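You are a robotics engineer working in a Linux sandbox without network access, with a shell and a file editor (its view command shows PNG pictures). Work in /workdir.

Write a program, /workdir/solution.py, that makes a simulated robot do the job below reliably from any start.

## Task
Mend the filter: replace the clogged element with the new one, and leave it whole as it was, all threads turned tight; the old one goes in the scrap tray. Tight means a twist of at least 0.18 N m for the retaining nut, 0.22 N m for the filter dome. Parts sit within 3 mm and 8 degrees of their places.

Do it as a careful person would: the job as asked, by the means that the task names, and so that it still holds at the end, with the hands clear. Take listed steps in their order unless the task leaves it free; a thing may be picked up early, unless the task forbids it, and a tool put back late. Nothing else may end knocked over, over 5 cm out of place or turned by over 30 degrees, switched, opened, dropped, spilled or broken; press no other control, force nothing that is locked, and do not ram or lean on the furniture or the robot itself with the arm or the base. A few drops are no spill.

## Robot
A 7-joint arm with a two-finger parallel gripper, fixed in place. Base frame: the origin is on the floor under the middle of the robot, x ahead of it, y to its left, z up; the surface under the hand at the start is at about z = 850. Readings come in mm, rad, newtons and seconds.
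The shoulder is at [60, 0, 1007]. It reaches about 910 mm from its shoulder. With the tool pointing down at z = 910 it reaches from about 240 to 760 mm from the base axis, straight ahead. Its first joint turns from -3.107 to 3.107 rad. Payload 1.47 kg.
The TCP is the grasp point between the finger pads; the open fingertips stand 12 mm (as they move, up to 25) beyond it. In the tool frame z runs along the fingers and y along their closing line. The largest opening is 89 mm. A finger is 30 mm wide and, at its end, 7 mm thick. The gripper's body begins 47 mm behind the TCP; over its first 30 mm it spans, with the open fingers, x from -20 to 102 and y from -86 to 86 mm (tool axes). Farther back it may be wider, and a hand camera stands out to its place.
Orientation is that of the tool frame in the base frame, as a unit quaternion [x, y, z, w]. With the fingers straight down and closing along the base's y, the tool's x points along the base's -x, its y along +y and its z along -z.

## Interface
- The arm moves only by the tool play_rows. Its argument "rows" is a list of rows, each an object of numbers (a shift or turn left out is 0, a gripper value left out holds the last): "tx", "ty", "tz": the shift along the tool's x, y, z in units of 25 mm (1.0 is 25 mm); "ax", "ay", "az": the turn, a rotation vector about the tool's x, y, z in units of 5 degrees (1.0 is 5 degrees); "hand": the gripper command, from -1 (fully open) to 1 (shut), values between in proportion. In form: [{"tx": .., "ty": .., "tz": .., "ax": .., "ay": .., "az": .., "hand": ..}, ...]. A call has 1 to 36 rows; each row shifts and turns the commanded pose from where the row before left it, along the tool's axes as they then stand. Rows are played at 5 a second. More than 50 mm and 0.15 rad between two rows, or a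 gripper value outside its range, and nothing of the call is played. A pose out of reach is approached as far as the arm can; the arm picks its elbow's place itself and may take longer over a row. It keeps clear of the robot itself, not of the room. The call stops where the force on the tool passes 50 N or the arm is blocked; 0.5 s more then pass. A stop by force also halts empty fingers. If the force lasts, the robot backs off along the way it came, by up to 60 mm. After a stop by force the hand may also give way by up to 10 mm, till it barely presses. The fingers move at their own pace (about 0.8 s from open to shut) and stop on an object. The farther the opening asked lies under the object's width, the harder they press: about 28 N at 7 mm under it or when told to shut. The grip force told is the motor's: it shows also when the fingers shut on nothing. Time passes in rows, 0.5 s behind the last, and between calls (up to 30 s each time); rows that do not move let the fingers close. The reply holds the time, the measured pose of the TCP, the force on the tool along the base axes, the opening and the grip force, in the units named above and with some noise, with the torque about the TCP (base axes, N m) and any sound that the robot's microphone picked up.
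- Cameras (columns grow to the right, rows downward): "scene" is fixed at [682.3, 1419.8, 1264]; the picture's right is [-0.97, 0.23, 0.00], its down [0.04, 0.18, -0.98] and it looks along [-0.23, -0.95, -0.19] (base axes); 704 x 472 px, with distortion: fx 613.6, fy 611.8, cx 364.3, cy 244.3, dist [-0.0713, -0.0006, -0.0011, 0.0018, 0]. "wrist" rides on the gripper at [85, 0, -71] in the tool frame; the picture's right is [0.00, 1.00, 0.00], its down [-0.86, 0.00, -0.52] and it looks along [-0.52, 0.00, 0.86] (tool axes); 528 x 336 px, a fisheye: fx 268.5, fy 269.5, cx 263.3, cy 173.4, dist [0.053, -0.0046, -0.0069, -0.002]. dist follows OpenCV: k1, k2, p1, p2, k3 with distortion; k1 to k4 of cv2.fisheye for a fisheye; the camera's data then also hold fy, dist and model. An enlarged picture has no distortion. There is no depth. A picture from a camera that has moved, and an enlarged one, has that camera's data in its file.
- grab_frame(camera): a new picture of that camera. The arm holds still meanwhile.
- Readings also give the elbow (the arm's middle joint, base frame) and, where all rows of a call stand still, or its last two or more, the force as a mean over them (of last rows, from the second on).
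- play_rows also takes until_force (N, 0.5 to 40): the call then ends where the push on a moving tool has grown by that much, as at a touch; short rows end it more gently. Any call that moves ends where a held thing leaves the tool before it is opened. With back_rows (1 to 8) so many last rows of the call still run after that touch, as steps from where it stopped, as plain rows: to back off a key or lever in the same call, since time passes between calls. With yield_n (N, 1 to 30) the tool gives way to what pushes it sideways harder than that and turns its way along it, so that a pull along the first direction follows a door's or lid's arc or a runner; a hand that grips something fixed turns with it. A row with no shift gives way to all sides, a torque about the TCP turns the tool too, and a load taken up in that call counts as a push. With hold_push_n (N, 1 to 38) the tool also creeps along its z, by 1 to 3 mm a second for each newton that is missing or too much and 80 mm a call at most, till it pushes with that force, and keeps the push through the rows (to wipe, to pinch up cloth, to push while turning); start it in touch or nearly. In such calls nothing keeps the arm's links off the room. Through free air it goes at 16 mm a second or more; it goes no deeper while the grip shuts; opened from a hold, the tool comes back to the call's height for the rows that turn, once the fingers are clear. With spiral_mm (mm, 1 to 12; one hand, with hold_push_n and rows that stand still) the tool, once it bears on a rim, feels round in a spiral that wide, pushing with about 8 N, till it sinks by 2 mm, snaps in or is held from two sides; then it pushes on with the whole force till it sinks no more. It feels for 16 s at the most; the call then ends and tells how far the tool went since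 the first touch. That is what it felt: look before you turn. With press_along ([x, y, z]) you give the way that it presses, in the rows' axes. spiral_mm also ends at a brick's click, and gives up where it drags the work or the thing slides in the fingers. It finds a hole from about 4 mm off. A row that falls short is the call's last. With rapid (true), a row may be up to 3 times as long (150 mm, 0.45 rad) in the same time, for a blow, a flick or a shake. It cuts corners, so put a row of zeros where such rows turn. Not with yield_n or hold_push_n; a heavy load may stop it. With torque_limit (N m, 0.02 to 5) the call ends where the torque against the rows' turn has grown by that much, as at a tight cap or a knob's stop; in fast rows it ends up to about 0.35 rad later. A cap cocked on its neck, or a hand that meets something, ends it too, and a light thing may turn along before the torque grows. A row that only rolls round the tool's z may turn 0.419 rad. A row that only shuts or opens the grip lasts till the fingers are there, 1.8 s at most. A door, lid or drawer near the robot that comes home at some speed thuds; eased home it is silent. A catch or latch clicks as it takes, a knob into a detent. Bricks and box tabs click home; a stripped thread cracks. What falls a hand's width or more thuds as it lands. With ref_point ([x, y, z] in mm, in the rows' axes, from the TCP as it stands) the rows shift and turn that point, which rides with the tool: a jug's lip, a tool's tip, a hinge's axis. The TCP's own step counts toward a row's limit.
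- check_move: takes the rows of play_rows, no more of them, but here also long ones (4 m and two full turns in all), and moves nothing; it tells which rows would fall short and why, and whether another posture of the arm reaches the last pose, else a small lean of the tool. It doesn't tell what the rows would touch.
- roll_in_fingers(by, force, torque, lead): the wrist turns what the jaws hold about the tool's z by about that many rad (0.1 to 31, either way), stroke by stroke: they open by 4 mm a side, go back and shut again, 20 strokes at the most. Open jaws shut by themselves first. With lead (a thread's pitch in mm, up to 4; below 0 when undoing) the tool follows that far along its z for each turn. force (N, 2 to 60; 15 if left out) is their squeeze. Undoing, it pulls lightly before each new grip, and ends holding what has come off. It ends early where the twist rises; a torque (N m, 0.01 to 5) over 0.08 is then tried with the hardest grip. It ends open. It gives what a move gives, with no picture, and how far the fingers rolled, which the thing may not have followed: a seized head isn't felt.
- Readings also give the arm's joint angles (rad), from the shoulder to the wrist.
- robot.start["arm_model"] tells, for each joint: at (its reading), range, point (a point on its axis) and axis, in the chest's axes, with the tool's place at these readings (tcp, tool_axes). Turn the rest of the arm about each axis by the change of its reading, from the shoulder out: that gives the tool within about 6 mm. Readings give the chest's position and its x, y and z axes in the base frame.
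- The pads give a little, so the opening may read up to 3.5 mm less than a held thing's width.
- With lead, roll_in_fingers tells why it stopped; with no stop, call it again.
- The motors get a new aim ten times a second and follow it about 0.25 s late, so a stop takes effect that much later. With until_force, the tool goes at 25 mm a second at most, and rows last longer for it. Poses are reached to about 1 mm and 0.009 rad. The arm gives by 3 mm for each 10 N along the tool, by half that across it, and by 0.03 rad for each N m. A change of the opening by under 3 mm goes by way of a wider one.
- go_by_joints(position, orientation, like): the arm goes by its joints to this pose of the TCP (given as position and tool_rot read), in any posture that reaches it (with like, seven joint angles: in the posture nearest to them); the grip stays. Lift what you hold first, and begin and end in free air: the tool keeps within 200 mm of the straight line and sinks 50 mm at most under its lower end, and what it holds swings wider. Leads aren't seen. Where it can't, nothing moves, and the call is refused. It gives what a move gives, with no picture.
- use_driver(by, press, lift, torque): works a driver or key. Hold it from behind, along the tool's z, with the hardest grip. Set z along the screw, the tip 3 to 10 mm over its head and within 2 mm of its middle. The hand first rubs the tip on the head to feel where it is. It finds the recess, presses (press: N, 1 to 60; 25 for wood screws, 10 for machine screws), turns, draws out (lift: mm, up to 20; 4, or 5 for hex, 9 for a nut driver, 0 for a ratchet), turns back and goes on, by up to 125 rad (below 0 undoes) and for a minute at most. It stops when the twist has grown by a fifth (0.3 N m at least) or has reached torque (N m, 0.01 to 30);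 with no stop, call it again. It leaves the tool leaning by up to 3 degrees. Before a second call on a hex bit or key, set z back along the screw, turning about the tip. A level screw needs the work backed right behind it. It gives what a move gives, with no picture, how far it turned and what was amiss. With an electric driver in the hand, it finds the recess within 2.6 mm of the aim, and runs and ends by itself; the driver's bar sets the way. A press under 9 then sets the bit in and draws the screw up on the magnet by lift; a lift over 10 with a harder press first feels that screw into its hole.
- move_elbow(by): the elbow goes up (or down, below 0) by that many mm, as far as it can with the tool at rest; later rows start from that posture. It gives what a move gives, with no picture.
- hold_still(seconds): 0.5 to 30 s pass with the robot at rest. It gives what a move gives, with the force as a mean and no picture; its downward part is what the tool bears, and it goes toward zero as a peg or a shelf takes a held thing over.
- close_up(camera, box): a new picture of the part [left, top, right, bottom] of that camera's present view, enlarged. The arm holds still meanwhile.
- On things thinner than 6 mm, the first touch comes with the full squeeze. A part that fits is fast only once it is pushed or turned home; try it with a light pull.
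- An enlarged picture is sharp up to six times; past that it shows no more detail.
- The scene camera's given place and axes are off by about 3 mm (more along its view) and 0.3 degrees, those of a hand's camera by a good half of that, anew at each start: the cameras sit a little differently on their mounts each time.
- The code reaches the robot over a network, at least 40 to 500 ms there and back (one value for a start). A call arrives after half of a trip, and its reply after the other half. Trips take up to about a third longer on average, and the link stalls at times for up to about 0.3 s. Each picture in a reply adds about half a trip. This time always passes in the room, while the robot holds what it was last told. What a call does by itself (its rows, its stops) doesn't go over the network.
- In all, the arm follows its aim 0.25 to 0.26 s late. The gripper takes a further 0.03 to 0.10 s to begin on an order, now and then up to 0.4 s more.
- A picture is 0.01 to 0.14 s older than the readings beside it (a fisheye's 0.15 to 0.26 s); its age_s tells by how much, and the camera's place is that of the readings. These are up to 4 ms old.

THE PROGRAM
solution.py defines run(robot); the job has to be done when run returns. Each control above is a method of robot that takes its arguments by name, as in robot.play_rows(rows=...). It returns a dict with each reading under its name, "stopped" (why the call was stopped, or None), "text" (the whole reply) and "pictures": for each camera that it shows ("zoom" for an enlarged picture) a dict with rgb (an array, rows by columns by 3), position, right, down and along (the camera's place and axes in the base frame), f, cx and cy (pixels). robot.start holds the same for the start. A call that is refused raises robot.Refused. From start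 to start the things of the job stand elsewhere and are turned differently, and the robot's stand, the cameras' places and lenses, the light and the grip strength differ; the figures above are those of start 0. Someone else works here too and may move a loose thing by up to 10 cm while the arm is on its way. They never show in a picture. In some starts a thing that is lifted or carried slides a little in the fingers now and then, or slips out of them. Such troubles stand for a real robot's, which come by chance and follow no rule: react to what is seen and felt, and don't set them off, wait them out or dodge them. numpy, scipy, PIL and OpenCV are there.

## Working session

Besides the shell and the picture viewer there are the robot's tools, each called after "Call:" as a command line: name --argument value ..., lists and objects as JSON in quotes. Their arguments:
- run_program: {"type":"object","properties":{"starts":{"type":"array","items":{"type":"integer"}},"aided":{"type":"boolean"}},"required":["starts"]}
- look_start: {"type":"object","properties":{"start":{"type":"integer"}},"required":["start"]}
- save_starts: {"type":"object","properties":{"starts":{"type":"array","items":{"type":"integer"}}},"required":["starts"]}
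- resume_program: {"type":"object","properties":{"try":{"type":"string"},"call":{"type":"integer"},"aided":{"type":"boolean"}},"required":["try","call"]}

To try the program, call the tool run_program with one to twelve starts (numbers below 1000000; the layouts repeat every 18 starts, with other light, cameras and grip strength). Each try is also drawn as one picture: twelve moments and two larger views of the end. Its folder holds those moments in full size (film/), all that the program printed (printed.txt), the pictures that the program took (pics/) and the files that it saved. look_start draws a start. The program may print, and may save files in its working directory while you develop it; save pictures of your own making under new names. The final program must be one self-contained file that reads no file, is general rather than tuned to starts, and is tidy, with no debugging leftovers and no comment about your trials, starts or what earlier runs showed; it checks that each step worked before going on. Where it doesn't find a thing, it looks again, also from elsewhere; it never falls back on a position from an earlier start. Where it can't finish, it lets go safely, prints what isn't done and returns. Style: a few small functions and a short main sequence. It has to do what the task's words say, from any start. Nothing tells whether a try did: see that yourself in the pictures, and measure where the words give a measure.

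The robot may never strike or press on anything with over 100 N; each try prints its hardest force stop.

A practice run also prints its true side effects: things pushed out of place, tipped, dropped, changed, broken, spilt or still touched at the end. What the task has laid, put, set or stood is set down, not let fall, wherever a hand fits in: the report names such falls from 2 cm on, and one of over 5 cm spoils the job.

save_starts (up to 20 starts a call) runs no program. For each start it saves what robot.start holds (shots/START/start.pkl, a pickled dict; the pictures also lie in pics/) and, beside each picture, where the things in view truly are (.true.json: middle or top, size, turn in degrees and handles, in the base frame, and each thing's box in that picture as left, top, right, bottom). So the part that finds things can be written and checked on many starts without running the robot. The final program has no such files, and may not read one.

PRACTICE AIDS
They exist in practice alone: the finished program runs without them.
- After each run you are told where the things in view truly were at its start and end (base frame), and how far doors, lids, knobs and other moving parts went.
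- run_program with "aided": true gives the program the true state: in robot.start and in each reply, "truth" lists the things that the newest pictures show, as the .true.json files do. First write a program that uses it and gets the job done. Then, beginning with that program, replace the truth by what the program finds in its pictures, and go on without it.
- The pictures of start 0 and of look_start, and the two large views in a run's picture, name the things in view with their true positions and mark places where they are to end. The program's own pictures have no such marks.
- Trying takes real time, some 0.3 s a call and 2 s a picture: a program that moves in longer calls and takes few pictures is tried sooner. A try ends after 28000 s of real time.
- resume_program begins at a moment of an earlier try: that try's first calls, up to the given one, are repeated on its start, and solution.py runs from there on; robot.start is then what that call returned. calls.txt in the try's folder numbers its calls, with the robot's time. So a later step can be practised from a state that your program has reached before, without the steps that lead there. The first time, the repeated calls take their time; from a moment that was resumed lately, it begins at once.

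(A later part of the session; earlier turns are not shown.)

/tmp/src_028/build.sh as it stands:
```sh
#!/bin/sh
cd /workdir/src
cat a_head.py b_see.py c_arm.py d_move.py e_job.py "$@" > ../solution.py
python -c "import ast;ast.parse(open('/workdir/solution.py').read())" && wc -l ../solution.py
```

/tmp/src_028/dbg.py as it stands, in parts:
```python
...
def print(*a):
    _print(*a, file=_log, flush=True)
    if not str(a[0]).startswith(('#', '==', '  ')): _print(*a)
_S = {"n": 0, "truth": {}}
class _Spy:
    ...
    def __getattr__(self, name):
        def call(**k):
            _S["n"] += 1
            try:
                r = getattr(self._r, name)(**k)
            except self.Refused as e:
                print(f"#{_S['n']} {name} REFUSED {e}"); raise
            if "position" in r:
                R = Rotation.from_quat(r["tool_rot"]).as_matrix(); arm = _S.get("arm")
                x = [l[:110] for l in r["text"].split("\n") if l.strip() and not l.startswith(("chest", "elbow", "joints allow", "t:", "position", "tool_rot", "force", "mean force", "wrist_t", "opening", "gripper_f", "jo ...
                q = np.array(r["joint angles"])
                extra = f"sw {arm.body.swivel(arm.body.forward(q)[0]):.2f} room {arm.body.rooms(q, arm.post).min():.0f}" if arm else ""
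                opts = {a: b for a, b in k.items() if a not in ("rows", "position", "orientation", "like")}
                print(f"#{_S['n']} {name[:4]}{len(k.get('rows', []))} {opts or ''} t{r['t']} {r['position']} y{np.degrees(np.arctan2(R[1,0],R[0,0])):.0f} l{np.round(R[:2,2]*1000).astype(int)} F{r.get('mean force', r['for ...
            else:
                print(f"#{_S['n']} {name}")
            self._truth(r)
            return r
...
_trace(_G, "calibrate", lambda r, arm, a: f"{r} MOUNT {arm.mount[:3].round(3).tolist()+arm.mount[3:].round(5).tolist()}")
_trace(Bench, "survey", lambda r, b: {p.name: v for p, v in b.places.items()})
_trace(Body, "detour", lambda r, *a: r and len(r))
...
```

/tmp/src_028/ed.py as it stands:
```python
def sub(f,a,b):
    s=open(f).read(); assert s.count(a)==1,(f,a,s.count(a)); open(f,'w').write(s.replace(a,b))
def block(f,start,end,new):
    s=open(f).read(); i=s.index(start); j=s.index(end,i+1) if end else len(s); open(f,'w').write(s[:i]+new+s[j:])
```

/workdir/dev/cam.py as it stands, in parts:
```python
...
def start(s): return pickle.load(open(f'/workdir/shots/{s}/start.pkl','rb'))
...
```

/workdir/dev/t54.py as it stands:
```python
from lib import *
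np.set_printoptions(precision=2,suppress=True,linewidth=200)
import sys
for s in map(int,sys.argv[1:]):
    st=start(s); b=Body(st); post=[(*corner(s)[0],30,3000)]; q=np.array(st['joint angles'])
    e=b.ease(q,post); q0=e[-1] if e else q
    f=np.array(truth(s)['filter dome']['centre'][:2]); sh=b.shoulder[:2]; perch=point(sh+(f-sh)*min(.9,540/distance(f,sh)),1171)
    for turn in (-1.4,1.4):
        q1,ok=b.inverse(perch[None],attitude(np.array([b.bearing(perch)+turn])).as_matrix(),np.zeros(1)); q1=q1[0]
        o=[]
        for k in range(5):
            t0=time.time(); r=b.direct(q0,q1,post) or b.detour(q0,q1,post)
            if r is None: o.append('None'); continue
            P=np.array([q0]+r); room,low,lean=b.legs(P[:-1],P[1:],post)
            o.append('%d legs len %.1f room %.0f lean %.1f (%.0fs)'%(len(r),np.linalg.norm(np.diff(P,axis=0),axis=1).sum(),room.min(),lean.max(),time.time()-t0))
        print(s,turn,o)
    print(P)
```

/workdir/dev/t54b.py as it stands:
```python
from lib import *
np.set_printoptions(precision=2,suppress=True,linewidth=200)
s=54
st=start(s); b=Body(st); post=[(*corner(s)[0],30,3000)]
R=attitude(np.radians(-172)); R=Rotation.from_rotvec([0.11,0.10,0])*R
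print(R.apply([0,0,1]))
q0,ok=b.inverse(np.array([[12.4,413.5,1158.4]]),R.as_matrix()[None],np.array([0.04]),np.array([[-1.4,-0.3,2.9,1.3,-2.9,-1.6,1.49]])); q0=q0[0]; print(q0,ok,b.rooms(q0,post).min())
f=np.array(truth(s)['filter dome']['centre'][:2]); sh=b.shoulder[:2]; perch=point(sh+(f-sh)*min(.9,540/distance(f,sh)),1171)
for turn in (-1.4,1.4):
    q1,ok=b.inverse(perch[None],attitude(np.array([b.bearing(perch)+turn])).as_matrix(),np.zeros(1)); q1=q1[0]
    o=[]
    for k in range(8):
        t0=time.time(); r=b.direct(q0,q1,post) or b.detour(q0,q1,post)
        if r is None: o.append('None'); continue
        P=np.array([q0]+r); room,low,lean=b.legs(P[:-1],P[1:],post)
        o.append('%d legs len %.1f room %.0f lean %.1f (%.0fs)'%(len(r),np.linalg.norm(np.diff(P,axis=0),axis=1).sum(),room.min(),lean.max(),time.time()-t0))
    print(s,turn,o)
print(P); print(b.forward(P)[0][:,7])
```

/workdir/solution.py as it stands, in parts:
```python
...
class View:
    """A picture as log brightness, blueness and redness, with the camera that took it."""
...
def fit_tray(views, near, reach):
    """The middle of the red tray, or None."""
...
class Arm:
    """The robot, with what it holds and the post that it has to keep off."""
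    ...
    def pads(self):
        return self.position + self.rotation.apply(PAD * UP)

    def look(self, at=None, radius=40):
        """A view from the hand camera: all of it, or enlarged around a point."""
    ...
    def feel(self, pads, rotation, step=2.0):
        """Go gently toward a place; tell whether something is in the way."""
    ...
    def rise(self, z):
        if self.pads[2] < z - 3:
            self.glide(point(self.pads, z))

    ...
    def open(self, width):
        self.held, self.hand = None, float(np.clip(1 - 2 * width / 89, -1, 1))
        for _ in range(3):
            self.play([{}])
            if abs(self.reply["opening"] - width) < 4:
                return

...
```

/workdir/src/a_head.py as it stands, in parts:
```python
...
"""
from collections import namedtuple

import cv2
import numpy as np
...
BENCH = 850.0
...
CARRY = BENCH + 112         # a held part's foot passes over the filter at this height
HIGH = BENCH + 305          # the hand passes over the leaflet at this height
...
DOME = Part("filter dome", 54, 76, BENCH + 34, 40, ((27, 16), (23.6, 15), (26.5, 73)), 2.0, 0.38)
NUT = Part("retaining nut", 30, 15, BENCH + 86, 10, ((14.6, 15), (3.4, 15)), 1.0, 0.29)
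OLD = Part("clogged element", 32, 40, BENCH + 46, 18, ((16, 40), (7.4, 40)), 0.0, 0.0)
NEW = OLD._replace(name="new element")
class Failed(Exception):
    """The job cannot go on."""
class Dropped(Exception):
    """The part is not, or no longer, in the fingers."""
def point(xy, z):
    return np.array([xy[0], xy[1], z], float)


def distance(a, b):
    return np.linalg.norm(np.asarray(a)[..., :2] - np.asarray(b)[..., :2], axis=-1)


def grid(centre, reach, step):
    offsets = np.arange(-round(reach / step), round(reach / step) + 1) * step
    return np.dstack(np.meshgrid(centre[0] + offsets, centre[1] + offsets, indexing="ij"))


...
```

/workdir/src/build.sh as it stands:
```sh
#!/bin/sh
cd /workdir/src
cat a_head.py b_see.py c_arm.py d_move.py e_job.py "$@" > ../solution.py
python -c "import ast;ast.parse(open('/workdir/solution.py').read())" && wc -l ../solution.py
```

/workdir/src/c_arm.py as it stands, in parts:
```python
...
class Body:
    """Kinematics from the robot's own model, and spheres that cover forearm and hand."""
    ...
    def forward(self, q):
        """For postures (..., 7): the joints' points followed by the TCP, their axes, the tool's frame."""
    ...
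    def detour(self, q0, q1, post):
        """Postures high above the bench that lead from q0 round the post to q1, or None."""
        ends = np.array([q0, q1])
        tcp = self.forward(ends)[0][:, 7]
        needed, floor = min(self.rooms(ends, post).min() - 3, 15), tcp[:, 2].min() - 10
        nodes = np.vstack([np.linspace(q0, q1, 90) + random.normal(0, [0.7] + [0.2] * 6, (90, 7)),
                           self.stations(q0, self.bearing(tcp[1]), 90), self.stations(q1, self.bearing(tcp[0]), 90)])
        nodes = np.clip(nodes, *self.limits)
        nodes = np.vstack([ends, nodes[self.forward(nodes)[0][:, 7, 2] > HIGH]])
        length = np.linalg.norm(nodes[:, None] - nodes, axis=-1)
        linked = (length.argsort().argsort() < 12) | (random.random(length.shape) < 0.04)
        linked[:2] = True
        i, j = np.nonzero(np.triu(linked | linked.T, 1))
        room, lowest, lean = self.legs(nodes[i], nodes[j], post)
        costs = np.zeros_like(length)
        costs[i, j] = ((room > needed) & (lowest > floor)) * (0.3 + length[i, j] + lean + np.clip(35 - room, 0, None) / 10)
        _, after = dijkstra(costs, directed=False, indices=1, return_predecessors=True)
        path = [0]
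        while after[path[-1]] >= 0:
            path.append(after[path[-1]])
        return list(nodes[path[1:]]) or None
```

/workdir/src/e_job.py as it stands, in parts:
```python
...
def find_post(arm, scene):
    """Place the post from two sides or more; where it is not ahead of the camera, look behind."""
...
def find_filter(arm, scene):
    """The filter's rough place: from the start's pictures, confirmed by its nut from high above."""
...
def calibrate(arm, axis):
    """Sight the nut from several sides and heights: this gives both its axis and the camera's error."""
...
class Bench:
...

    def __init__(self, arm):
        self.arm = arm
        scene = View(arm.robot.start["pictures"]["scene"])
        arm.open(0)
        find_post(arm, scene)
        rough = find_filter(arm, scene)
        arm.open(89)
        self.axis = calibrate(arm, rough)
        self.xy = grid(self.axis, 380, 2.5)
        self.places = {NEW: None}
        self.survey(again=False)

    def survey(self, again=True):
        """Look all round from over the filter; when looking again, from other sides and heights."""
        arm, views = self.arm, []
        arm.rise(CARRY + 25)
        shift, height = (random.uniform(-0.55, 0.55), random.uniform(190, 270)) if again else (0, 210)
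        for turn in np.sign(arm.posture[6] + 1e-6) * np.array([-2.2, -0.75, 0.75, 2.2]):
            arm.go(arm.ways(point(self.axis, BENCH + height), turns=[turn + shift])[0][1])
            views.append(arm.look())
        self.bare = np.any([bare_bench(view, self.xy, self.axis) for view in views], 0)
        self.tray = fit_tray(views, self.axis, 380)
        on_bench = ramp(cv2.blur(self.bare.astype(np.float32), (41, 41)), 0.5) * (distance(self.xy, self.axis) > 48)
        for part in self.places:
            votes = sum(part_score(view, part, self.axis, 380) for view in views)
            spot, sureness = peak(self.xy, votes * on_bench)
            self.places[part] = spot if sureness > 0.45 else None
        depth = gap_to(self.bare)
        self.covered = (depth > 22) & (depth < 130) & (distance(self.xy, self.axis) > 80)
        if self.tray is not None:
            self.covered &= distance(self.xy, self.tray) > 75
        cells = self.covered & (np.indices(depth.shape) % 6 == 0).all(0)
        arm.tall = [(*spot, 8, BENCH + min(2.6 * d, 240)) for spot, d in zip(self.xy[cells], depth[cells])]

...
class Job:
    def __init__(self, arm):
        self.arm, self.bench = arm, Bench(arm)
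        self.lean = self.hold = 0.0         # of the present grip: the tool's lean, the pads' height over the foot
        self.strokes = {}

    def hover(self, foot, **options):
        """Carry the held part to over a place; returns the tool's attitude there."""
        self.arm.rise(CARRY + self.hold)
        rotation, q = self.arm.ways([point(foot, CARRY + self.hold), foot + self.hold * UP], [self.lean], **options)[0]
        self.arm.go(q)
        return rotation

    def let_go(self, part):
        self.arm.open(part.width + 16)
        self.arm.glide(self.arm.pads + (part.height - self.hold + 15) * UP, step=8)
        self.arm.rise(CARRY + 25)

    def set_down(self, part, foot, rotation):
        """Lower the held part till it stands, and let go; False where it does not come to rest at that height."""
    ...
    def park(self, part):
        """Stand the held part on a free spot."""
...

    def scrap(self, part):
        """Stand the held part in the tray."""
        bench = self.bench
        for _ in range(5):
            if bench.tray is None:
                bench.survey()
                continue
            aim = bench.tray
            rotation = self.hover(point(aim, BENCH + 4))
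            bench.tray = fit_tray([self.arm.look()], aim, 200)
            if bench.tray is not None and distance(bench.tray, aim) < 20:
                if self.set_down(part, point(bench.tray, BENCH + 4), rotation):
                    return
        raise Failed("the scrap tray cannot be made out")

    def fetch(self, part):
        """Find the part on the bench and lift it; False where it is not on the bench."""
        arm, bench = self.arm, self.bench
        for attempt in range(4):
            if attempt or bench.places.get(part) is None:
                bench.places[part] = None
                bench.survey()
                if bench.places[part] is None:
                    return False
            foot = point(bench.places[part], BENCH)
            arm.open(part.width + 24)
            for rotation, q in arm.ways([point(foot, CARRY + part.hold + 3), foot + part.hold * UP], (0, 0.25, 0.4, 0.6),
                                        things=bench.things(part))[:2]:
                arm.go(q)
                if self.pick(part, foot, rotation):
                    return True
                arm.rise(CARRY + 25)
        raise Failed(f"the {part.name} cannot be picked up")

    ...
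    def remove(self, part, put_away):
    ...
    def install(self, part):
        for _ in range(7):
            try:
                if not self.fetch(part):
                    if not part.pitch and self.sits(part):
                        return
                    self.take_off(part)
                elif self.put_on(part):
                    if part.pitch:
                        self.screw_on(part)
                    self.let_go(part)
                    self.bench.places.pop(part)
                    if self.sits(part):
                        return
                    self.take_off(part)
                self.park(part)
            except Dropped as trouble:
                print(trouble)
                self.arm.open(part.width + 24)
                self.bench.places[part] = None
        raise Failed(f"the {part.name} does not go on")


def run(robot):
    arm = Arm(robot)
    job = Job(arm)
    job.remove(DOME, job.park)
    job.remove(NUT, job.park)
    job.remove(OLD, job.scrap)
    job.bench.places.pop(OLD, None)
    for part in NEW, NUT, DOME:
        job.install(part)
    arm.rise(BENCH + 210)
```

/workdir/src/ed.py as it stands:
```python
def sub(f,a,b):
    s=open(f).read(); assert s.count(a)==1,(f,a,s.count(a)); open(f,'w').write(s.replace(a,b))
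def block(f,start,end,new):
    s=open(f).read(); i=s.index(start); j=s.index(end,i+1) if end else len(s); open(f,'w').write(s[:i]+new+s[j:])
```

View /tmp/m.png

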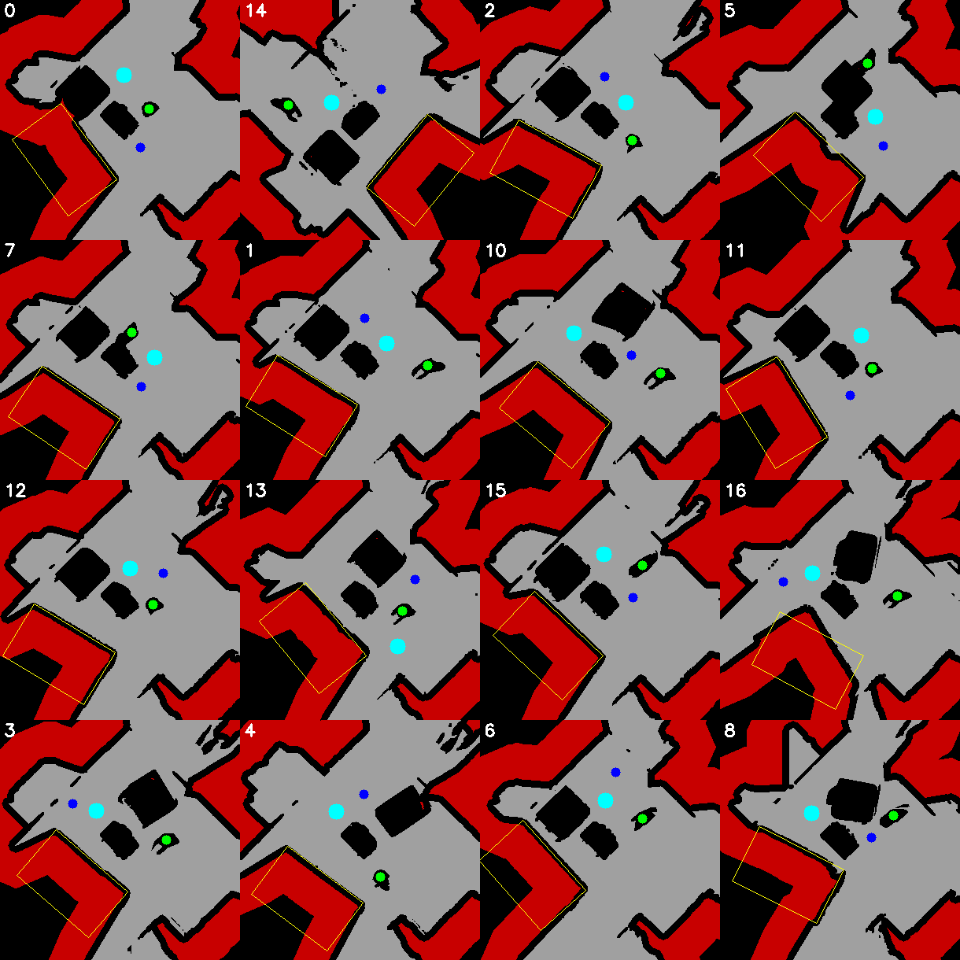

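```bash
cd /workdir/src; cat > /tmp/e.py <<'E'
from ed import *
f='e_job.py'
block(f,'''    def __init__(self, arm):
        self.arm = arm
        scene''','    def survey','''    def __init__(self, arm):
        self.arm = arm
        self.places = {NEW: None}
        self.axis = self.xy = self.tray = self.bare = self.covered = None

    def explore(self):
        arm = self.arm
        scene = View(arm.robot.start["pictures"]["scene"])
        arm.open(0)
        find_post(arm, scene)
        rough = find_filter(arm, scene)
        arm.open(89)
        self.axis = calibrate(arm, rough)
        self.xy = grid(self.axis, 380, 2.5)
        self.survey(again=False)

''')
block(f,'    def scrap(self','    def fetch','''    def scrap(self, part):
        """Stand the held part in the tray."""
        arm, bench = self.arm, self.bench
        for _ in range(6):
            if bench.tray is None:
                bench.survey()
                continue
            aim = bench.tray
            rotation = self.hover(point(aim, BENCH + 4), things=arm.tall)
            spot = bench.tray = fit_tray([arm.look()], aim, 200)
            if spot is not None and distance(spot, aim) < 20 and self.set_down(part, point(spot, BENCH + 4), rotation):
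                bench.tray = fit_tray([arm.look()], spot, 200)
                if bench.tray is None or distance(bench.tray, spot) > 35:
                    raise Dropped(f"the tray is no longer under the {part.name}")
                bench.places.pop(part, None)
                return
        raise Failed("the scrap tray cannot be made out")

''')
block(f,'def run(robot):',None,'''    def withdraw(self):
        """Set down whatever is still held, and take the hand clear."""
        arm, troubles = self.arm, (Failed, Dropped, self.arm.robot.Refused)
        with suppress(*troubles):
            if arm.held and arm.pads[2] > CARRY:
                self.park(arm.held)
        with suppress(*troubles):
            if arm.held:
                arm.feel(point(arm.pads, BENCH), arm.rotation, step=5)
                self.let_go(arm.held)
            arm.rise(BENCH + 210)


def run(robot):
    job = Job(Arm(robot))
    steps = [("find the filter and its parts", job.bench.explore),
             ("take the dome off", lambda: job.remove(DOME, job.park)),
             ("take the nut off", lambda: job.remove(NUT, job.park)),
             ("put the clogged element in the tray", lambda: job.remove(OLD, job.scrap)),
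             ("fit the new element", lambda: job.install(NEW)),
             ("screw the nut on", lambda: job.install(NUT)),
             ("screw the dome on", lambda: job.install(DOME))]
    try:
        while steps:
            steps[0][1]()
            steps.pop(0)
        print("The filter is mended.")
    except (Failed, robot.Refused) as trouble:
        print(f"Stopped: {trouble}. Not done: {'; '.join(name for name, _ in steps)}.")
    job.withdraw()
''')
s=open(f).read().replace('''does not go on")


    def withdraw''','''does not go on")

    def withdraw'''); open(f,'w').write(s)
sub('a_head.py','from collections import namedtuple\n','from collections import namedtuple\nfrom contextlib import suppress\n')
sub('dbg.py','''print(f"#{_S['n']} {name} REFUSED {e}"); raise''','''print(f"#{_S['n']} {name} REFUSED {e} {k.get('position')} like {np.array(k.get('like', 0))} from {_S['arm'].posture}"); raise''')
E
PYTHONPATH=. python /tmp/e.py; ./build.sh dbg.py; python -m pyflakes ../solution.py 2>/dev/null | head
```

```text
997 ../solution.py
```

Call:
run_program --starts '[54,1,3,4,6,8,10,11,12,13,15,16]' --aided true

```text
start 54: the program ran to its end; ended at 41 s after 18 calls; force stops 0; side effects: none; picture: runs/029_start54/film.png
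truly, at the start (base frame, mm): new element middle [459.0, 417.0, 870.0], turned 35.0 degrees; retaining nut middle [495.0, 325.0, 943.0], turned -135.0 degrees; filter dome middle [495.0, 325.0, 922.0], turned -135.0 degrees; clogged element middle [495.0, 325.0, 916.0], turned -135.0 degrees; scrap tray middle [414.0, 216.0, 864.0], turned -135.0 degrees
truly, at the end (base frame, mm): new element middle [459.0, 417.0, 870.0], turned 35.0 degrees; retaining nut middle [495.0, 325.0, 943.0], turned -135.0 degrees; filter dome middle [495.0, 325.0, 922.0], turned -135.0 degrees; clogged element middle [495.0, 325.0, 916.0], turned -135.0 degrees
Stopped: there is no clear way past the post. Not done: find the filter and its parts; take the dome off; take the nut off; put the clogged element in the tray; fit the new element; screw the nut on; screw the dome on.

start 1: the program ran to its end; ended at 55 s after 33 calls; force stops 0; side effects: none; picture: runs/029_start1/film.png
truly, at the start (base frame, mm): new element middle [513.0, 539.0, 870.0], turned 96.0 degrees; retaining nut middle [495.0, 325.0, 943.0], turned -135.0 degrees; filter dome middle [495.0, 325.0, 922.0], turned -135.0 degrees; clogged element middle [495.0, 325.0, 916.0], turned -135.0 degrees; vac scrap top [414.0, 216.0, 854.0], turned -135.0 degrees; scrap tray middle [414.0, 216.0, 864.0], turned -135.0 degrees
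truly, at the end (base frame, mm): new element middle [513.0, 539.0, 870.0], turned 96.0 degrees; retaining nut middle [495.0, 325.0, 943.0], turned -135.0 degrees; filter dome middle [495.0, 325.0, 922.0], turned -135.0 degrees; clogged element middle [495.0, 325.0, 916.0], turned -135.0 degrees; vac scrap top [414.0, 216.0, 854.0], turned -135.0 degrees; scrap tray middle [414.0, 216.0, 864.0], turned -135.0 degrees; leaflet middle [642.0, 142.0, 983.0], turned -122.0 degrees
n=False)
  File "solution.py", line 963, in g
    print("  ->", name, *names, show(r, *a, **k))
TypeError: <lambda>() got an unexpected keyword argument 'again'

start 3: the program ran to its end; ended at 60 s after 33 calls; force stops 0; side effects: none; picture: runs/029_start3/film.png
truly, at the start (base frame, mm): new element middle [602.0, 435.0, 870.0], turned 121.0 degrees; retaining nut middle [601.0, 290.0, 943.0], turned -135.0 degrees; filter dome middle [601.0, 290.0, 922.0], turned -135.0 degrees; clogged element middle [601.0, 290.0, 916.0], turned -135.0 degrees; vac scrap top [477.0, 380.0, 854.0], turned 122.0 degrees; leaflet middle [741.0, 140.0, 983.0], turned -131.0 degrees; scrap tray middle [477.0, 380.0, 864.0], turned 122.0 degrees
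truly, at the end (base frame, mm): new element middle [602.0, 435.0, 870.0], turned 121.0 degrees; retaining nut middle [601.0, 290.0, 943.0], turned -135.0 degrees; filter dome middle [601.0, 290.0, 922.0], turned -135.0 degrees; clogged element middle [601.0, 290.0, 916.0], turned -135.0 degrees; vac scrap top [477.0, 380.0, 854.0], turned 122.0 degrees; leaflet middle [741.0, 140.0, 983.0], turned -131.0 degrees; scrap tray middle [477.0, 380.0, 864.0], turned 122.0 degrees
n=False)
  File "solution.py", line 963, in g
    print("  ->", name, *names, show(r, *a, **k))
TypeError: <lambda>() got an unexpected keyword argument 'again'

start 4: the program ran to its end; ended at 59 s after 33 calls; force stops 0; side effects: none; picture: runs/029_start4/film.png
truly, at the start (base frame, mm): new element middle [683.0, 319.0, 870.0], turned -7.0 degrees; retaining nut middle [566.0, 255.0, 943.0], turned -135.0 degrees; filter dome middle [566.0, 255.0, 922.0], turned -135.0 degrees; clogged element middle [566.0, 255.0, 916.0], turned -135.0 degrees; vac scrap top [480.0, 381.0, 854.0], turned 34.0 degrees; leaflet middle [753.0, 88.0, 983.0], turned -127.0 degrees; scrap tray middle [480.0, 381.0, 864.0], turned 34.0 degrees
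truly, at the end (base frame, mm): new element middle [683.0, 319.0, 870.0], turned -7.0 degrees; retaining nut middle [566.0, 255.0, 943.0], turned -135.0 degrees; filter dome middle [566.0, 255.0, 922.0], turned -135.0 degrees; clogged element middle [566.0, 255.0, 916.0], turned -135.0 degrees; vac scrap top [480.0, 381.0, 854.0], turned 34.0 degrees; scrap tray middle [480.0, 381.0, 864.0], turned 34.0 degrees; leaflet middle [753.0, 88.0, 983.0], turned -127.0 degrees
n=False)
  File "solution.py", line 963, in g
    print("  ->", name, *names, show(r, *a, **k))
TypeError: <lambda>() got an unexpected keyword argument 'again'

start 6: the program ran to its end; ended at 55 s after 32 calls; force stops 0; side effects: none; picture: runs/029_start6/film.png
truly, at the start (base frame, mm): new element middle [425.0, 534.0, 870.0], turned 106.0 degrees; retaining nut middle [495.0, 396.0, 943.0], turned -135.0 degrees; filter dome middle [495.0, 396.0, 922.0], turned -135.0 degrees; clogged element middle [495.0, 396.0, 916.0], turned -135.0 degrees; vac scrap top [414.0, 286.0, 854.0], turned -135.0 degrees; scrap tray middle [414.0, 286.0, 864.0], turned -135.0 degrees; leaflet middle [608.0, 182.0, 983.0], turned -138.0 degrees
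truly, at the end (base frame, mm): new element middle [425.0, 534.0, 870.0], turned 106.0 degrees; retaining nut middle [495.0, 396.0, 943.0], turned -135.0 degrees; filter dome middle [495.0, 396.0, 922.0], turned -135.0 degrees; clogged element middle [495.0, 396.0, 916.0], turned -135.0 degrees; vac scrap top [414.0, 286.0, 854.0], turned -135.0 degrees; scrap tray middle [414.0, 286.0, 864.0], turned -135.0 degrees; leaflet middle [608.0, 182.0, 983.0], turned -138.0 degrees
n=False)
  File "solution.py", line 963, in g
    print("  ->", name, *names, show(r, *a, **k))
TypeError: <lambda>() got an unexpected keyword argument 'again'

start 8: the program ran to its end; ended at 46 s after 29 calls; force stops 0; side effects: none; picture: runs/029_start8/film.png
truly, at the start (base frame, mm): new element middle [383.0, 603.0, 870.0], turned -138.0 degrees; retaining nut middle [460.0, 431.0, 943.0], turned -135.0 degrees; filter dome middle [460.0, 431.0, 922.0], turned -135.0 degrees; clogged element middle [460.0, 431.0, 916.0], turned -135.0 degrees; vac scrap top [342.0, 477.0, 854.0], turned 170.0 degrees; scrap tray middle [342.0, 477.0, 864.0], turned 170.0 degrees
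truly, at the end (base frame, mm): new element middle [383.0, 603.0, 870.0], turned -138.0 degrees; retaining nut middle [460.0, 431.0, 943.0], turned -135.0 degrees; filter dome middle [460.0, 431.0, 922.0], turned -135.0 degrees; clogged element middle [460.0, 431.0, 916.0], turned -135.0 degrees; vac scrap top [342.0, 477.0, 854.0], turned 170.0 degrees; leaflet middle [572.0, 268.0, 983.0], turned -117.0 degrees; scrap tray middle [342.0, 477.0, 864.0], turned 170.0 degrees
n=False)
  File "solution.py", line 963, in g
    print("  ->", name, *names, show(r, *a, **k))
TypeError: <lambda>() got an unexpected keyword argument 'again'

start 10: the program ran to its end; ended at 60 s after 32 calls; force stops 0; side effects: none; picture: runs/029_start10/film.png
truly, at the start (base frame, mm): new element middle [539.0, 516.0, 870.0], turned -41.0 degrees; retaining nut middle [495.0, 325.0, 943.0], turned -135.0 degrees; filter dome middle [495.0, 325.0, 922.0], turned -135.0 degrees; clogged element middle [495.0, 325.0, 916.0], turned -135.0 degrees; vac scrap top [349.0, 400.0, 854.0], turned 144.0 degrees; leaflet middle [672.0, 183.0, 983.0], turned -130.0 degrees; scrap tray middle [349.0, 400.0, 864.0], turned 144.0 degrees
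truly, at the end (base frame, mm): new element middle [539.0, 516.0, 870.0], turned -41.0 degrees; retaining nut middle [495.0, 325.0, 943.0], turned -135.0 degrees; filter dome middle [495.0, 325.0, 922.0], turned -135.0 degrees; clogged element middle [495.0, 325.0, 916.0], turned -135.0 degrees; vac scrap top [349.0, 400.0, 854.0], turned 144.0 degrees; leaflet middle [672.0, 183.0, 983.0], turned -130.0 degrees; scrap tray middle [349.0, 400.0, 864.0], turned 144.0 degrees
n=False)
  File "solution.py", line 963, in g
    print("  ->", name, *names, show(r, *a, **k))
TypeError: <lambda>() got an unexpected keyword argument 'again'

start 11: the program ran to its end; ended at 55 s after 33 calls; force stops 0; side effects: none; picture: runs/029_start11/film.png
truly, at the start (base frame, mm): new element middle [417.0, 391.0, 870.0], turned -18.0 degrees; retaining nut middle [389.0, 290.0, 943.0], turned -135.0 degrees; filter dome middle [389.0, 290.0, 922.0], turned -135.0 degrees; clogged element middle [389.0, 290.0, 916.0], turned -135.0 degrees; vac scrap top [308.0, 180.0, 854.0], turned -135.0 degrees; leaflet middle [558.0, 90.0, 983.0], turned -148.0 degrees; scrap tray middle [308.0, 180.0, 864.0], turned -135.0 degrees
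truly, at the end (base frame, mm): new element middle [417.0, 391.0, 870.0], turned -18.0 degrees; retaining nut middle [389.0, 290.0, 943.0], turned -135.0 degrees; filter dome middle [389.0, 290.0, 922.0], turned -135.0 degrees; clogged element middle [389.0, 290.0, 916.0], turned -135.0 degrees; vac scrap top [308.0, 180.0, 854.0], turned -135.0 degrees; scrap tray middle [308.0, 180.0, 864.0], turned -135.0 degrees; leaflet middle [558.0, 90.0, 983.0], turned -148.0 degrees
n=False)
  File "solution.py", line 963, in g
    print("  ->", name, *names, show(r, *a, **k))
TypeError: <lambda>() got an unexpected keyword argument 'again'

start 12: the program ran to its end; ended at 58 s after 31 calls; force stops 0; side effects: none; picture: runs/029_start12/film.png
truly, at the start (base frame, mm): new element middle [545.0, 394.0, 870.0], turned 75.0 degrees; retaining nut middle [530.0, 290.0, 943.0], turned -135.0 degrees; filter dome middle [530.0, 290.0, 922.0], turned -135.0 degrees; clogged element middle [530.0, 290.0, 916.0], turned -135.0 degrees; vac scrap top [449.0, 180.0, 854.0], turned -135.0 degrees; scrap tray middle [449.0, 180.0, 864.0], turned -135.0 degrees; leaflet middle [703.0, 97.0, 983.0], turned -121.0 degrees
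truly, at the end (base frame, mm): new element middle [545.0, 394.0, 870.0], turned 75.0 degrees; retaining nut middle [530.0, 290.0, 943.0], turned -135.0 degrees; filter dome middle [530.0, 290.0, 922.0], turned -135.0 degrees; clogged element middle [530.0, 290.0, 916.0], turned -135.0 degrees; vac scrap top [449.0, 180.0, 854.0], turned -135.0 degrees; scrap tray middle [449.0, 180.0, 864.0], turned -135.0 degrees; leaflet middle [703.0, 97.0, 983.0], turned -121.0 degrees
n=False)
  File "solution.py", line 963, in g
    print("  ->", name, *names, show(r, *a, **k))
TypeError: <lambda>() got an unexpected keyword argument 'again'

start 13: the program ran to its end; ended at 46 s after 30 calls; force stops 0; side effects: none; picture: runs/029_start13/film.png
truly, at the start (base frame, mm): new element middle [423.0, 425.0, 870.0], turned 171.0 degrees; retaining nut middle [389.0, 290.0, 943.0], turned -135.0 degrees; filter dome middle [389.0, 290.0, 922.0], turned -135.0 degrees; clogged element middle [389.0, 290.0, 916.0], turned -135.0 degrees; vac scrap top [264.0, 348.0, 854.0], turned -46.0 degrees; scrap tray middle [264.0, 348.0, 864.0], turned -46.0 degrees
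truly, at the end (base frame, mm): new element middle [423.0, 425.0, 870.0], turned 171.0 degrees; retaining nut middle [389.0, 290.0, 943.0], turned -135.0 degrees; filter dome middle [389.0, 290.0, 922.0], turned -135.0 degrees; clogged element middle [389.0, 290.0, 916.0], turned -135.0 degrees; vac scrap top [264.0, 348.0, 854.0], turned -46.0 degrees; leaflet middle [512.0, 141.0, 983.0], turned -135.0 degrees; scrap tray middle [264.0, 348.0, 864.0], turned -46.0 degrees
n=False)
  File "solution.py", line 963, in g
    print("  ->", name, *names, show(r, *a, **k))
TypeError: <lambda>() got an unexpected keyword argument 'again'

start 15: the program ran to its end; ended at 42 s after 28 calls; force stops 0; side effects: none; picture: runs/029_start15/film.png
truly, at the start (base frame, mm): new element middle [455.0, 461.0, 870.0], turned 79.0 degrees; retaining nut middle [566.0, 325.0, 943.0], turned -135.0 degrees; filter dome middle [566.0, 325.0, 922.0], turned -135.0 degrees; clogged element middle [566.0, 325.0, 916.0], turned -135.0 degrees; vac scrap top [484.0, 216.0, 854.0], turned -135.0 degrees; scrap tray middle [484.0, 216.0, 864.0], turned -135.0 degrees
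truly, at the end (base frame, mm): new element middle [455.0, 461.0, 870.0], turned 79.0 degrees; retaining nut middle [566.0, 325.0, 943.0], turned -135.0 degrees; filter dome middle [566.0, 325.0, 922.0], turned -135.0 degrees; clogged element middle [566.0, 325.0, 916.0], turned -135.0 degrees; vac scrap top [484.0, 216.0, 854.0], turned -135.0 degrees; leaflet middle [712.0, 163.0, 983.0], turned -133.0 degrees; scrap tray middle [484.0, 216.0, 864.0], turned -135.0 degrees
n=False)
  File "solution.py", line 963, in g
    print("  ->", name, *names, show(r, *a, **k))
TypeError: <lambda>() got an unexpected keyword argument 'again'

start 16: the program ran to its end; ended at 54 s after 31 calls; force stops 0; side effects: none; picture: runs/029_start16/film.png
truly, at the start (base frame, mm): new element middle [446.0, 615.0, 870.0], turned -124.0 degrees; retaining nut middle [460.0, 431.0, 943.0], turned -135.0 degrees; filter dome middle [460.0, 431.0, 922.0], turned -135.0 degrees; clogged element middle [460.0, 431.0, 916.0], turned -135.0 degrees; vac scrap top [331.0, 487.0, 854.0], turned 79.0 degrees; scrap tray middle [331.0, 487.0, 864.0], turned 79.0 degrees
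truly, at the end (base frame, mm): new element middle [446.0, 615.0, 870.0], turned -124.0 degrees; retaining nut middle [460.0, 431.0, 943.0], turned -135.0 degrees; filter dome middle [460.0, 431.0, 922.0], turned -135.0 degrees; clogged element middle [460.0, 431.0, 916.0], turned -135.0 degrees; vac scrap top [331.0, 487.0, 854.0], turned 79.0 degrees; leaflet middle [652.0, 329.0, 983.0], turned -148.0 degrees; scrap tray middle [331.0, 487.0, 864.0], turned 79.0 degrees
n=False)
  File "solution.py", line 963, in g
    print("  ->", name, *names, show(r, *a, **k))
TypeError: <lambda>() got an unexpected keyword argument 'again'
```

```bash
cd /workdir/src; sed -i 's/"survey", lambda r, b:/"survey", lambda r, b, **k:/' dbg.py; ./build.sh dbg.py; tail -n +7 ../runs/029_start54/log.txt | cut -c1-250 | grep -v "== detour" | awk '!/detour None/ || c++<3' | head -40
```

```text
997 ../solution.py
  -> find_post [[ 136.8  320.5   30.  3000. ]]
#2 go_b0  t7.2 [66.0, 395.4, 1104.1] y-176 l[24 15] F[-0.8, 0.5, -0.2] T0.01 o0.0 g22.5 j7 1.07 sw 0.62 room 21 
#3 play6  t8.7 [65.7, 395.0, 1133.7] y-176 l[22 13] F[1.2, 0.2, -0.5] T0.0 o0.0 g22.0 j7 1.36 sw 0.20 room 10 out of reach, approached as far as the arm can: row 3 (row 3: joint 6 at its end (1 is at the shoulder); short
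#4 go_b0  t10.0 [48.8, 405.2, 1126.4] y-173 l[16 35] F[-0.4, 0.4, -0.3] T-0.01 o0.0 g22.6 j7 1.31 sw 0.28 room 26 
#5 play4  t11.3 [49.0, 403.4, 1141.5] y-174 l[13 47] F[-0.1, -0.5, -0.8] T-0.02 o0.0 g22.7 j7 1.42 sw 0.12 room 18 out of reach, approached as far as the arm can: row 2 (row 2: joint 5, 6 at its end (1 is at the shoulder); sh
  -> detour None
#6 go_b0  t13.4 [24.4, 411.4, 1139.2] y-172 l[-57  76] F[-0.2, -0.6, -0.5] T-0.03 o0.0 g22.4 j7 1.37 sw 0.19 room 28 
#7 play4  t14.7 [24.9, 411.2, 1149.0] y-172 l[-57  78] F[0.5, 0.1, -0.1] T-0.01 o0.0 g22.4 j7 1.46 sw 0.06 room 21 out of reach, approached as far as the arm can: row 2 (row 2: joint 5, 6 at its end (1 is at the shoulder); sh
  -> detour None
#8 play3  t16.3 [24.7, 410.3, 1149.7] y-172 l[-57  76] F[-0.4, 0.0, 0.8] T0.02 o0.0 g22.1 j7 1.46 sw 0.07 room 22 out of reach, approached as far as the arm can: row 1 (row 1: joint 3, 5, 6 at its end (1 is at the shoulder);
  -> detour None
#9 play3  t18.0 [24.3, 409.4, 1151.2] y-172 l[-56  86] F[-0.6, -0.4, 0.0] T-0.04 o0.0 g22.6 j7 1.46 sw 0.06 room 22 out of reach, approached as far as the arm can: row 1 (row 1: joint 3, 5, 6 at its end (1 is at the shoulder);
  -> detour 3
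#10 go_b0  t20.9 [-196.4, 521.4, 1334.6] y-156 l[-611  741] F[-0.2, -0.1, -0.4] T-0.02 o0.0 g22.5 j7 1.55 sw 0.03 room 61 
#11 go_by_joints REFUSED it found no way there; nothing moved [-131.5990805399685, 524.6173845368465, 1564.7269311447465] like [-1.02  0.14  2.91  1.39 -1.61  0.18  1.63] from [-1.17 -0.09  2.9   1.23 -2.33 -0.74  1.55]
  -> detour 4
#12 go_by_joints REFUSED it found no way there; nothing moved [-215.17017933678812, 521.1669061907755, 1457.4569492333344] like [-1.09  0.02  2.91  1.32 -2.02 -0.35  1.73] from [-1.17 -0.09  2.9   1.23 -2.33 -0.74  1.55]
  -> detour 5
#13 go_by_joints REFUSED it found no way there; nothing moved [-234.01857879394328, 514.9538831356763, 1455.2323668857769] like [-1.02  0.    2.87  1.3  -2.04 -0.36  1.71] from [-1.17 -0.09  2.9   1.23 -2.33 -0.74  1.55]
  -> detour 4
#14 go_by_joints REFUSED it found no way there; nothing moved [-280.0989341103288, 521.8347366227158, 1511.6005075293206] like [-0.78 -0.02  2.84  1.31 -1.57  0.09  1.2 ] from [-1.17 -0.09  2.9   1.23 -2.33 -0.74  1.55]
  -> detour 4
#15 go_by_joints REFUSED it found no way there; nothing moved [-207.65380849986758, 542.811439763829, 1449.6071085965004] like [-1.12 -0.03  2.91  1.27 -2.01 -0.36  1.17] from [-1.17 -0.09  2.9   1.23 -2.33 -0.74  1.55]
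  -> detour 5
#16 go_by_joints REFUSED it found no way there; nothing moved [-162.37358462649502, 553.1605435651011, 1534.3567112985622] like [-0.9   0.05  2.79  1.34 -1.61  0.12  2.02] from [-1.17 -0.09  2.9   1.23 -2.33 -0.74  1.55]
  -> detour 3
#17 go_by_joints REFUSED it found no way there; nothing moved [-178.79267139986055, 395.2140916921762, 1559.5296160103608] like [-1.08  0.13  2.84  1.06 -2.16 -0.7   1.6 ] from [-1.17 -0.09  2.9   1.23 -2.33 -0.74  1.55]
  -> detour 4
#18 go_by_joints REFUSED it found no way there; nothing moved [-144.87195724855687, 546.7661764461328, 1529.3584212162693] like [-1.05  0.1   2.91  1.41 -1.59  0.12  1.66] from [-1.17 -0.09  2.9   1.23 -2.33 -0.74  1.55]
Stopped: there is no clear way past the post. Not done: find the filter and its parts; take the dome off; take the nut off; put the clogged element in the tray; fit the new element; screw the nut on; screw the dome on.
```

```bash
cd /workdir/src; python - <<'E'
import pickle
s=pickle.load(open('/workdir/shots/54/start.pkl','rb'))
open('/tmp/x54.py','w').write(f'''
ST={{"arm_model":{s['arm_model']!r},"chest position":{s['chest position']!r}}}
np.set_printoptions(precision=2,suppress=True,linewidth=200)
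def run(robot):
    b=Body(ST); q0=np.array(robot.start["joint angles"])
    def go(q):
        p,_,t=b.forward(np.array(q,float))
        try:
            r=robot.go_by_joints(position=p[7].tolist(),like=list(map(float,q)),orientation=Rotation.from_matrix(t).as_quat().tolist())
            print("ok ",np.array(q),p[7].round(),"tz %.2f"%t[2,2],np.array(r["joint angles"])-q); return True
        except robot.Refused as e: print("REF",np.array(q),p[7].round(),"tz %.2f"%t[2,2])
    for d in ([0,0,0,-.1,0,0,0],[0,0,0,-.25,0,0,0],[0,0,0,0,0,.15,0],[0,0,0,0,0,.3,0],[0,0,0,0,.3,0,0],[0,0,0,.3,0,.35,0],[0,0,0,.6,0,.74,0],[0,0,0,.8,0,1.1,0],[.5,0,0,.6,0,.74,0]):
        if go(q0+d): go(q0) 
''')
E
./build.sh /tmp/x54.py
```

```text
922 ../solution.py
```

Call:
resume_program --try "029_start54" --call 10

```text
start 54: the program ran to its end; ended at 42 s after 15 calls; force stops 0; side effects: none; picture: runs/030_start54/film.png
truly, at the start (base frame, mm): new element middle [459.0, 417.0, 870.0], turned 35.0 degrees; retaining nut middle [495.0, 325.0, 943.0], turned -135.0 degrees; filter dome middle [495.0, 325.0, 922.0], turned -135.0 degrees; clogged element middle [495.0, 325.0, 916.0], turned -135.0 degrees; scrap tray middle [414.0, 216.0, 864.0], turned -135.0 degrees
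truly, at the end (base frame, mm): new element middle [459.0, 417.0, 870.0], turned 35.0 degrees; retaining nut middle [495.0, 325.0, 943.0], turned -135.0 degrees; filter dome middle [495.0, 325.0, 922.0], turned -135.0 degrees; clogged element middle [495.0, 325.0, 916.0], turned -135.0 degrees
REF [-1.19 -0.09  2.92  1.13 -2.33 -0.74  1.55] [-196.  515. 1382.] tz -0.19
REF [-1.19 -0.09  2.92  0.98 -2.33 -0.74  1.55] [-194.  496. 1452.] tz -0.06
ok  [-1.19 -0.09  2.92  1.23 -2.33 -0.59  1.55] [-185.  551. 1358.] tz -0.17 [ 0.02 -0.01 -0.03 -0.01  0.01 -0.01 -0.  ]
ok  [-1.19 -0.09  2.92  1.23 -2.33 -0.74  1.55] [-196.  522. 1335.] tz -0.27 [ 0.04  0.   -0.04  0.01  0.01  0.   -0.01]
ok  [-1.19 -0.09  2.92  1.23 -2.33 -0.44  1.55] [-170.  576. 1383.] tz -0.07 [ 0.07 -0.01 -0.09  0.    0.05 -0.02 -0.04]
ok  [-1.19 -0.09  2.92  1.23 -2.33 -0.74  1.55] [-196.  522. 1335.] tz -0.27 [ 0.11 -0.01 -0.13 -0.    0.03 -0.02 -0.01]
ok  [-1.19 -0.09  2.92  1.23 -2.03 -0.74  1.55] [-232.  502. 1387.] tz -0.12 [ 0.12 -0.01 -0.14 -0.    0.02 -0.01 -0.01]
ok  [-1.19 -0.09  2.92  1.23 -2.33 -0.74  1.55] [-196.  522. 1335.] tz -0.27 [ 0.18 -0.   -0.21  0.01  0.06 -0.01 -0.04]
ok  [-1.19 -0.09  2.92  1.53 -2.33 -0.39  1.55] [-162.  590. 1229.] tz -0.31 [ 0.25 -0.   -0.27  0.01  0.09 -0.01 -0.08]
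ok  [-1.19 -0.09  2.92  1.23 -2.33 -0.74  1.55] [-196.  522. 1335.] tz -0.27 [ 0.12  0.   -0.14  0.01  0.03 -0.01 -0.02]
ok  [-1.19 -0.09  2.92  1.83 -2.33  0.    1.55] [-100.  623. 1114.] tz -0.34 [ 0.15 -0.01 -0.15 -0.01 -0.02 -0.01  0.03]
ok  [-1.19 -0.09  2.92  1.23 -2.33 -0.74  1.55] [-196.  522. 1335.] tz -0.27 [ 0.2  -0.   -0.23  0.01  0.05 -0.01 -0.03]
ok  [-1.19 -0.09  2.92  2.03 -2.33  0.36  1.55] [ -32.  629. 1055.] tz -0.28 [ 0.15 -0.01 -0.15 -0.   -0.01 -0.01  0.02]
ok  [-1.19 -0.09  2.92  1.23 -2.33 -0.74  1.55] [-196.  522. 1335.] tz -0.27 [ 0.28 -0.01 -0.32  0.01  0.07 -0.02 -0.04]
REF [-0.69 -0.09  2.92  1.83 -2.33  0.    1.55] [-379.  470. 1114.] tz -0.34
```

```bash
cd /workdir/runs/030_start54; ls film | head -20; python -c "
import cv2,numpy as np,glob
fs=sorted(glob.glob('film/*.png'))
a=cv2.imread('/workdir/shots/54/pics/000_scene.png'); b=cv2.imread(fs[6]); print(b.shape)
b=cv2.resize(b,(int(b.shape[1]*a.shape[0]/b.shape[0]),a.shape[0]))
cv2.imwrite('/tmp/m.png',np.hstack([a,b]))"
```

```text
00_0s.png
01_7s.png
02_7s.png
03_13s.png
04_21s.png
05_21s.png
06_27s.png
07_27s.png
08_33s.png
09_39s.png
10_39s.png
11_42s.png
(400, 640, 3)
```

View /tmp/m.png

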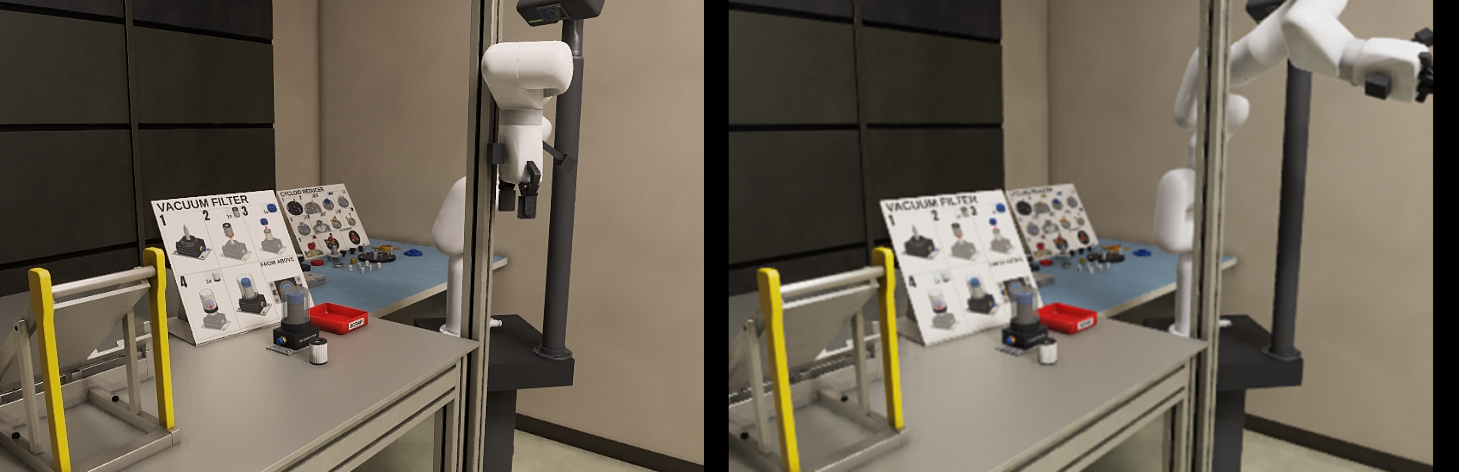

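```bash
cd /workdir/src; cat > /tmp/e.py <<'E'
from ed import *
f='c_arm.py'
sub(f,'random.normal(0, [0.7] + [0.2] * 6, (90, 7))','random.normal(0, [0.6, 0.2, 0.2, 0.45, 0.2, 0.2, 0.2], (90, 7))')
sub(f,'''        nodes = np.clip(nodes, *self.limits)
        nodes = np.vstack([ends, nodes[self.forward(nodes)[0][:, 7, 2] > HIGH]])
''','''        nodes = np.clip(nodes, *self.limits)
        heights = self.forward(nodes)[0][:, 7, 2]
        nodes = np.vstack([ends, nodes[(heights > HIGH) & (heights < HIGH + 200)]])
''')
sub(f,'(0.3 + length[i, j] + lean + np.clip','(0.3 + length[i, j] + lean ** 5 + np.clip')
sub(f,'np.linspace(q0, q1, 90)','np.linspace(q0, q1, 200)')
sub(f,'(90, 7))','(200, 7))')
E
PYTHONPATH=. python /tmp/e.py; cd ../dev; python t54b.py;  python t54.py 54 8 2>&1 | cut -c1-330 | grep legs
```

```text
[-0.1   0.11 -0.99]
[-1.45 -0.32  2.99  1.06 -2.99 -1.62  1.48] [False] 15.192489339805789
54 -1.4 ['7 legs len 11.3 room 15 lean 1.7 (2s)', '5 legs len 9.4 room 15 lean 1.6 (1s)', '5 legs len 11.2 room 15 lean 1.7 (2s)', '6 legs len 10.3 room 15 lean 1.3 (1s)', '5 legs len 9.5 room 13 lean 1.6 (1s)', '5 legs len 9.2 room 15 lean 1.5 (1s)', '8 legs len 10.6 room 15 lean 1.4 (2s)', '5 legs len 9.3 room 15 lean 1.6 (2s)']
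54 1.4 ['5 legs len 10.2 room 15 lean 1.4 (1s)', '6 legs len 11.1 room 15 lean 1.4 (2s)', '6 legs len 11.9 room 15 lean 1.7 (1s)', '6 legs len 12.0 room 15 lean 1.6 (2s)', '6 legs len 11.4 room 15 lean 1.6 (1s)', '5 legs len 10.3 room 15 lean 1.5 (1s)', '6 legs len 11.6 room 15 lean 1.5 (1s)', '8 legs len 11.2 room 15 lean 1.3 (1s)']
[[-1.45 -0.32  2.99  1.06 -2.99 -1.62  1.48]
 [-0.73 -0.08  2.38  1.52 -2.37 -1.07  0.94]
 [ 0.84 -0.09  1.66  1.86 -1.37 -0.05 -0.08]
 [ 0.68 -0.06  0.96  1.72 -0.46  0.78 -0.63]
 [ 2.54 -0.33 -0.1   1.56 -0.04  1.91 -1.09]
 [ 1.28 -0.69  0.08  1.8   0.05  2.03 -1.26]
 [ 1.05 -0.81  0.11  1.86  0.09  2.08 -1.07]
 [ 0.86 -0.57 -0.09  1.67 -0.05  2.04 -1.52]
 [ 0.64  0.11  0.    1.32 -0.    1.71 -1.4 ]]
[[  25.29  421.68 1158.15]
 [-164.1   445.69 1180.45]
 [-517.95  299.7  1210.76]
 [  59.65  608.02 1212.21]
 [-179.75  225.09 1241.73]
 [  81.41  202.68 1239.83]
 [  91.83  164.63 1235.47]
 [ 244.3   147.32 1258.24]
 [ 451.5   292.5  1171.  ]]
54 -1.4 ['5 legs len 10.0 room 22 lean 1.8 (2s)', '5 legs len 10.3 room 22 lean 1.8 (2s)', '6 legs len 12.6 room 22 lean 1.7 (2s)', 'None', '6 legs len 15.0 room 16 lean 1.6 (1s)']
54 1.4 ['4 legs len 10.8 room 22 lean 1.6 (2s)', '5 legs len 12.2 room 18 lean 1.6 (1s)', '6 legs len 9.7 room 22 lean 1.5 (1s)', '6 legs len 10.8 room 22 lean 1.5 (1s)', '6 legs len 9.7 room 22 lean 1.6 (2s)']
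8 -1.4 ['2 legs len 3.5 room 25 lean 0.0 (5s)', '2 legs len 3.6 room 25 lean 0.0 (4s)', '2 legs len 3.6 room 25 lean 0.0 (5s)', '2 legs len 3.5 room 25 lean 0.1 (2s)', '2 legs len 3.6 room 25 lean 0.1 (4s)']
8 1.4 ['2 legs len 1.6 room 25 lean 0.0 (4s)', '2 legs len 1.4 room 25 lean 0.0 (3s)', '2 legs len 1.6 room 25 lean 0.0 (4s)', '2 legs len 1.7 room 25 lean 0.1 (5s)', '2 legs len 1.6 room 24 lean 0.3 (4s)']
```

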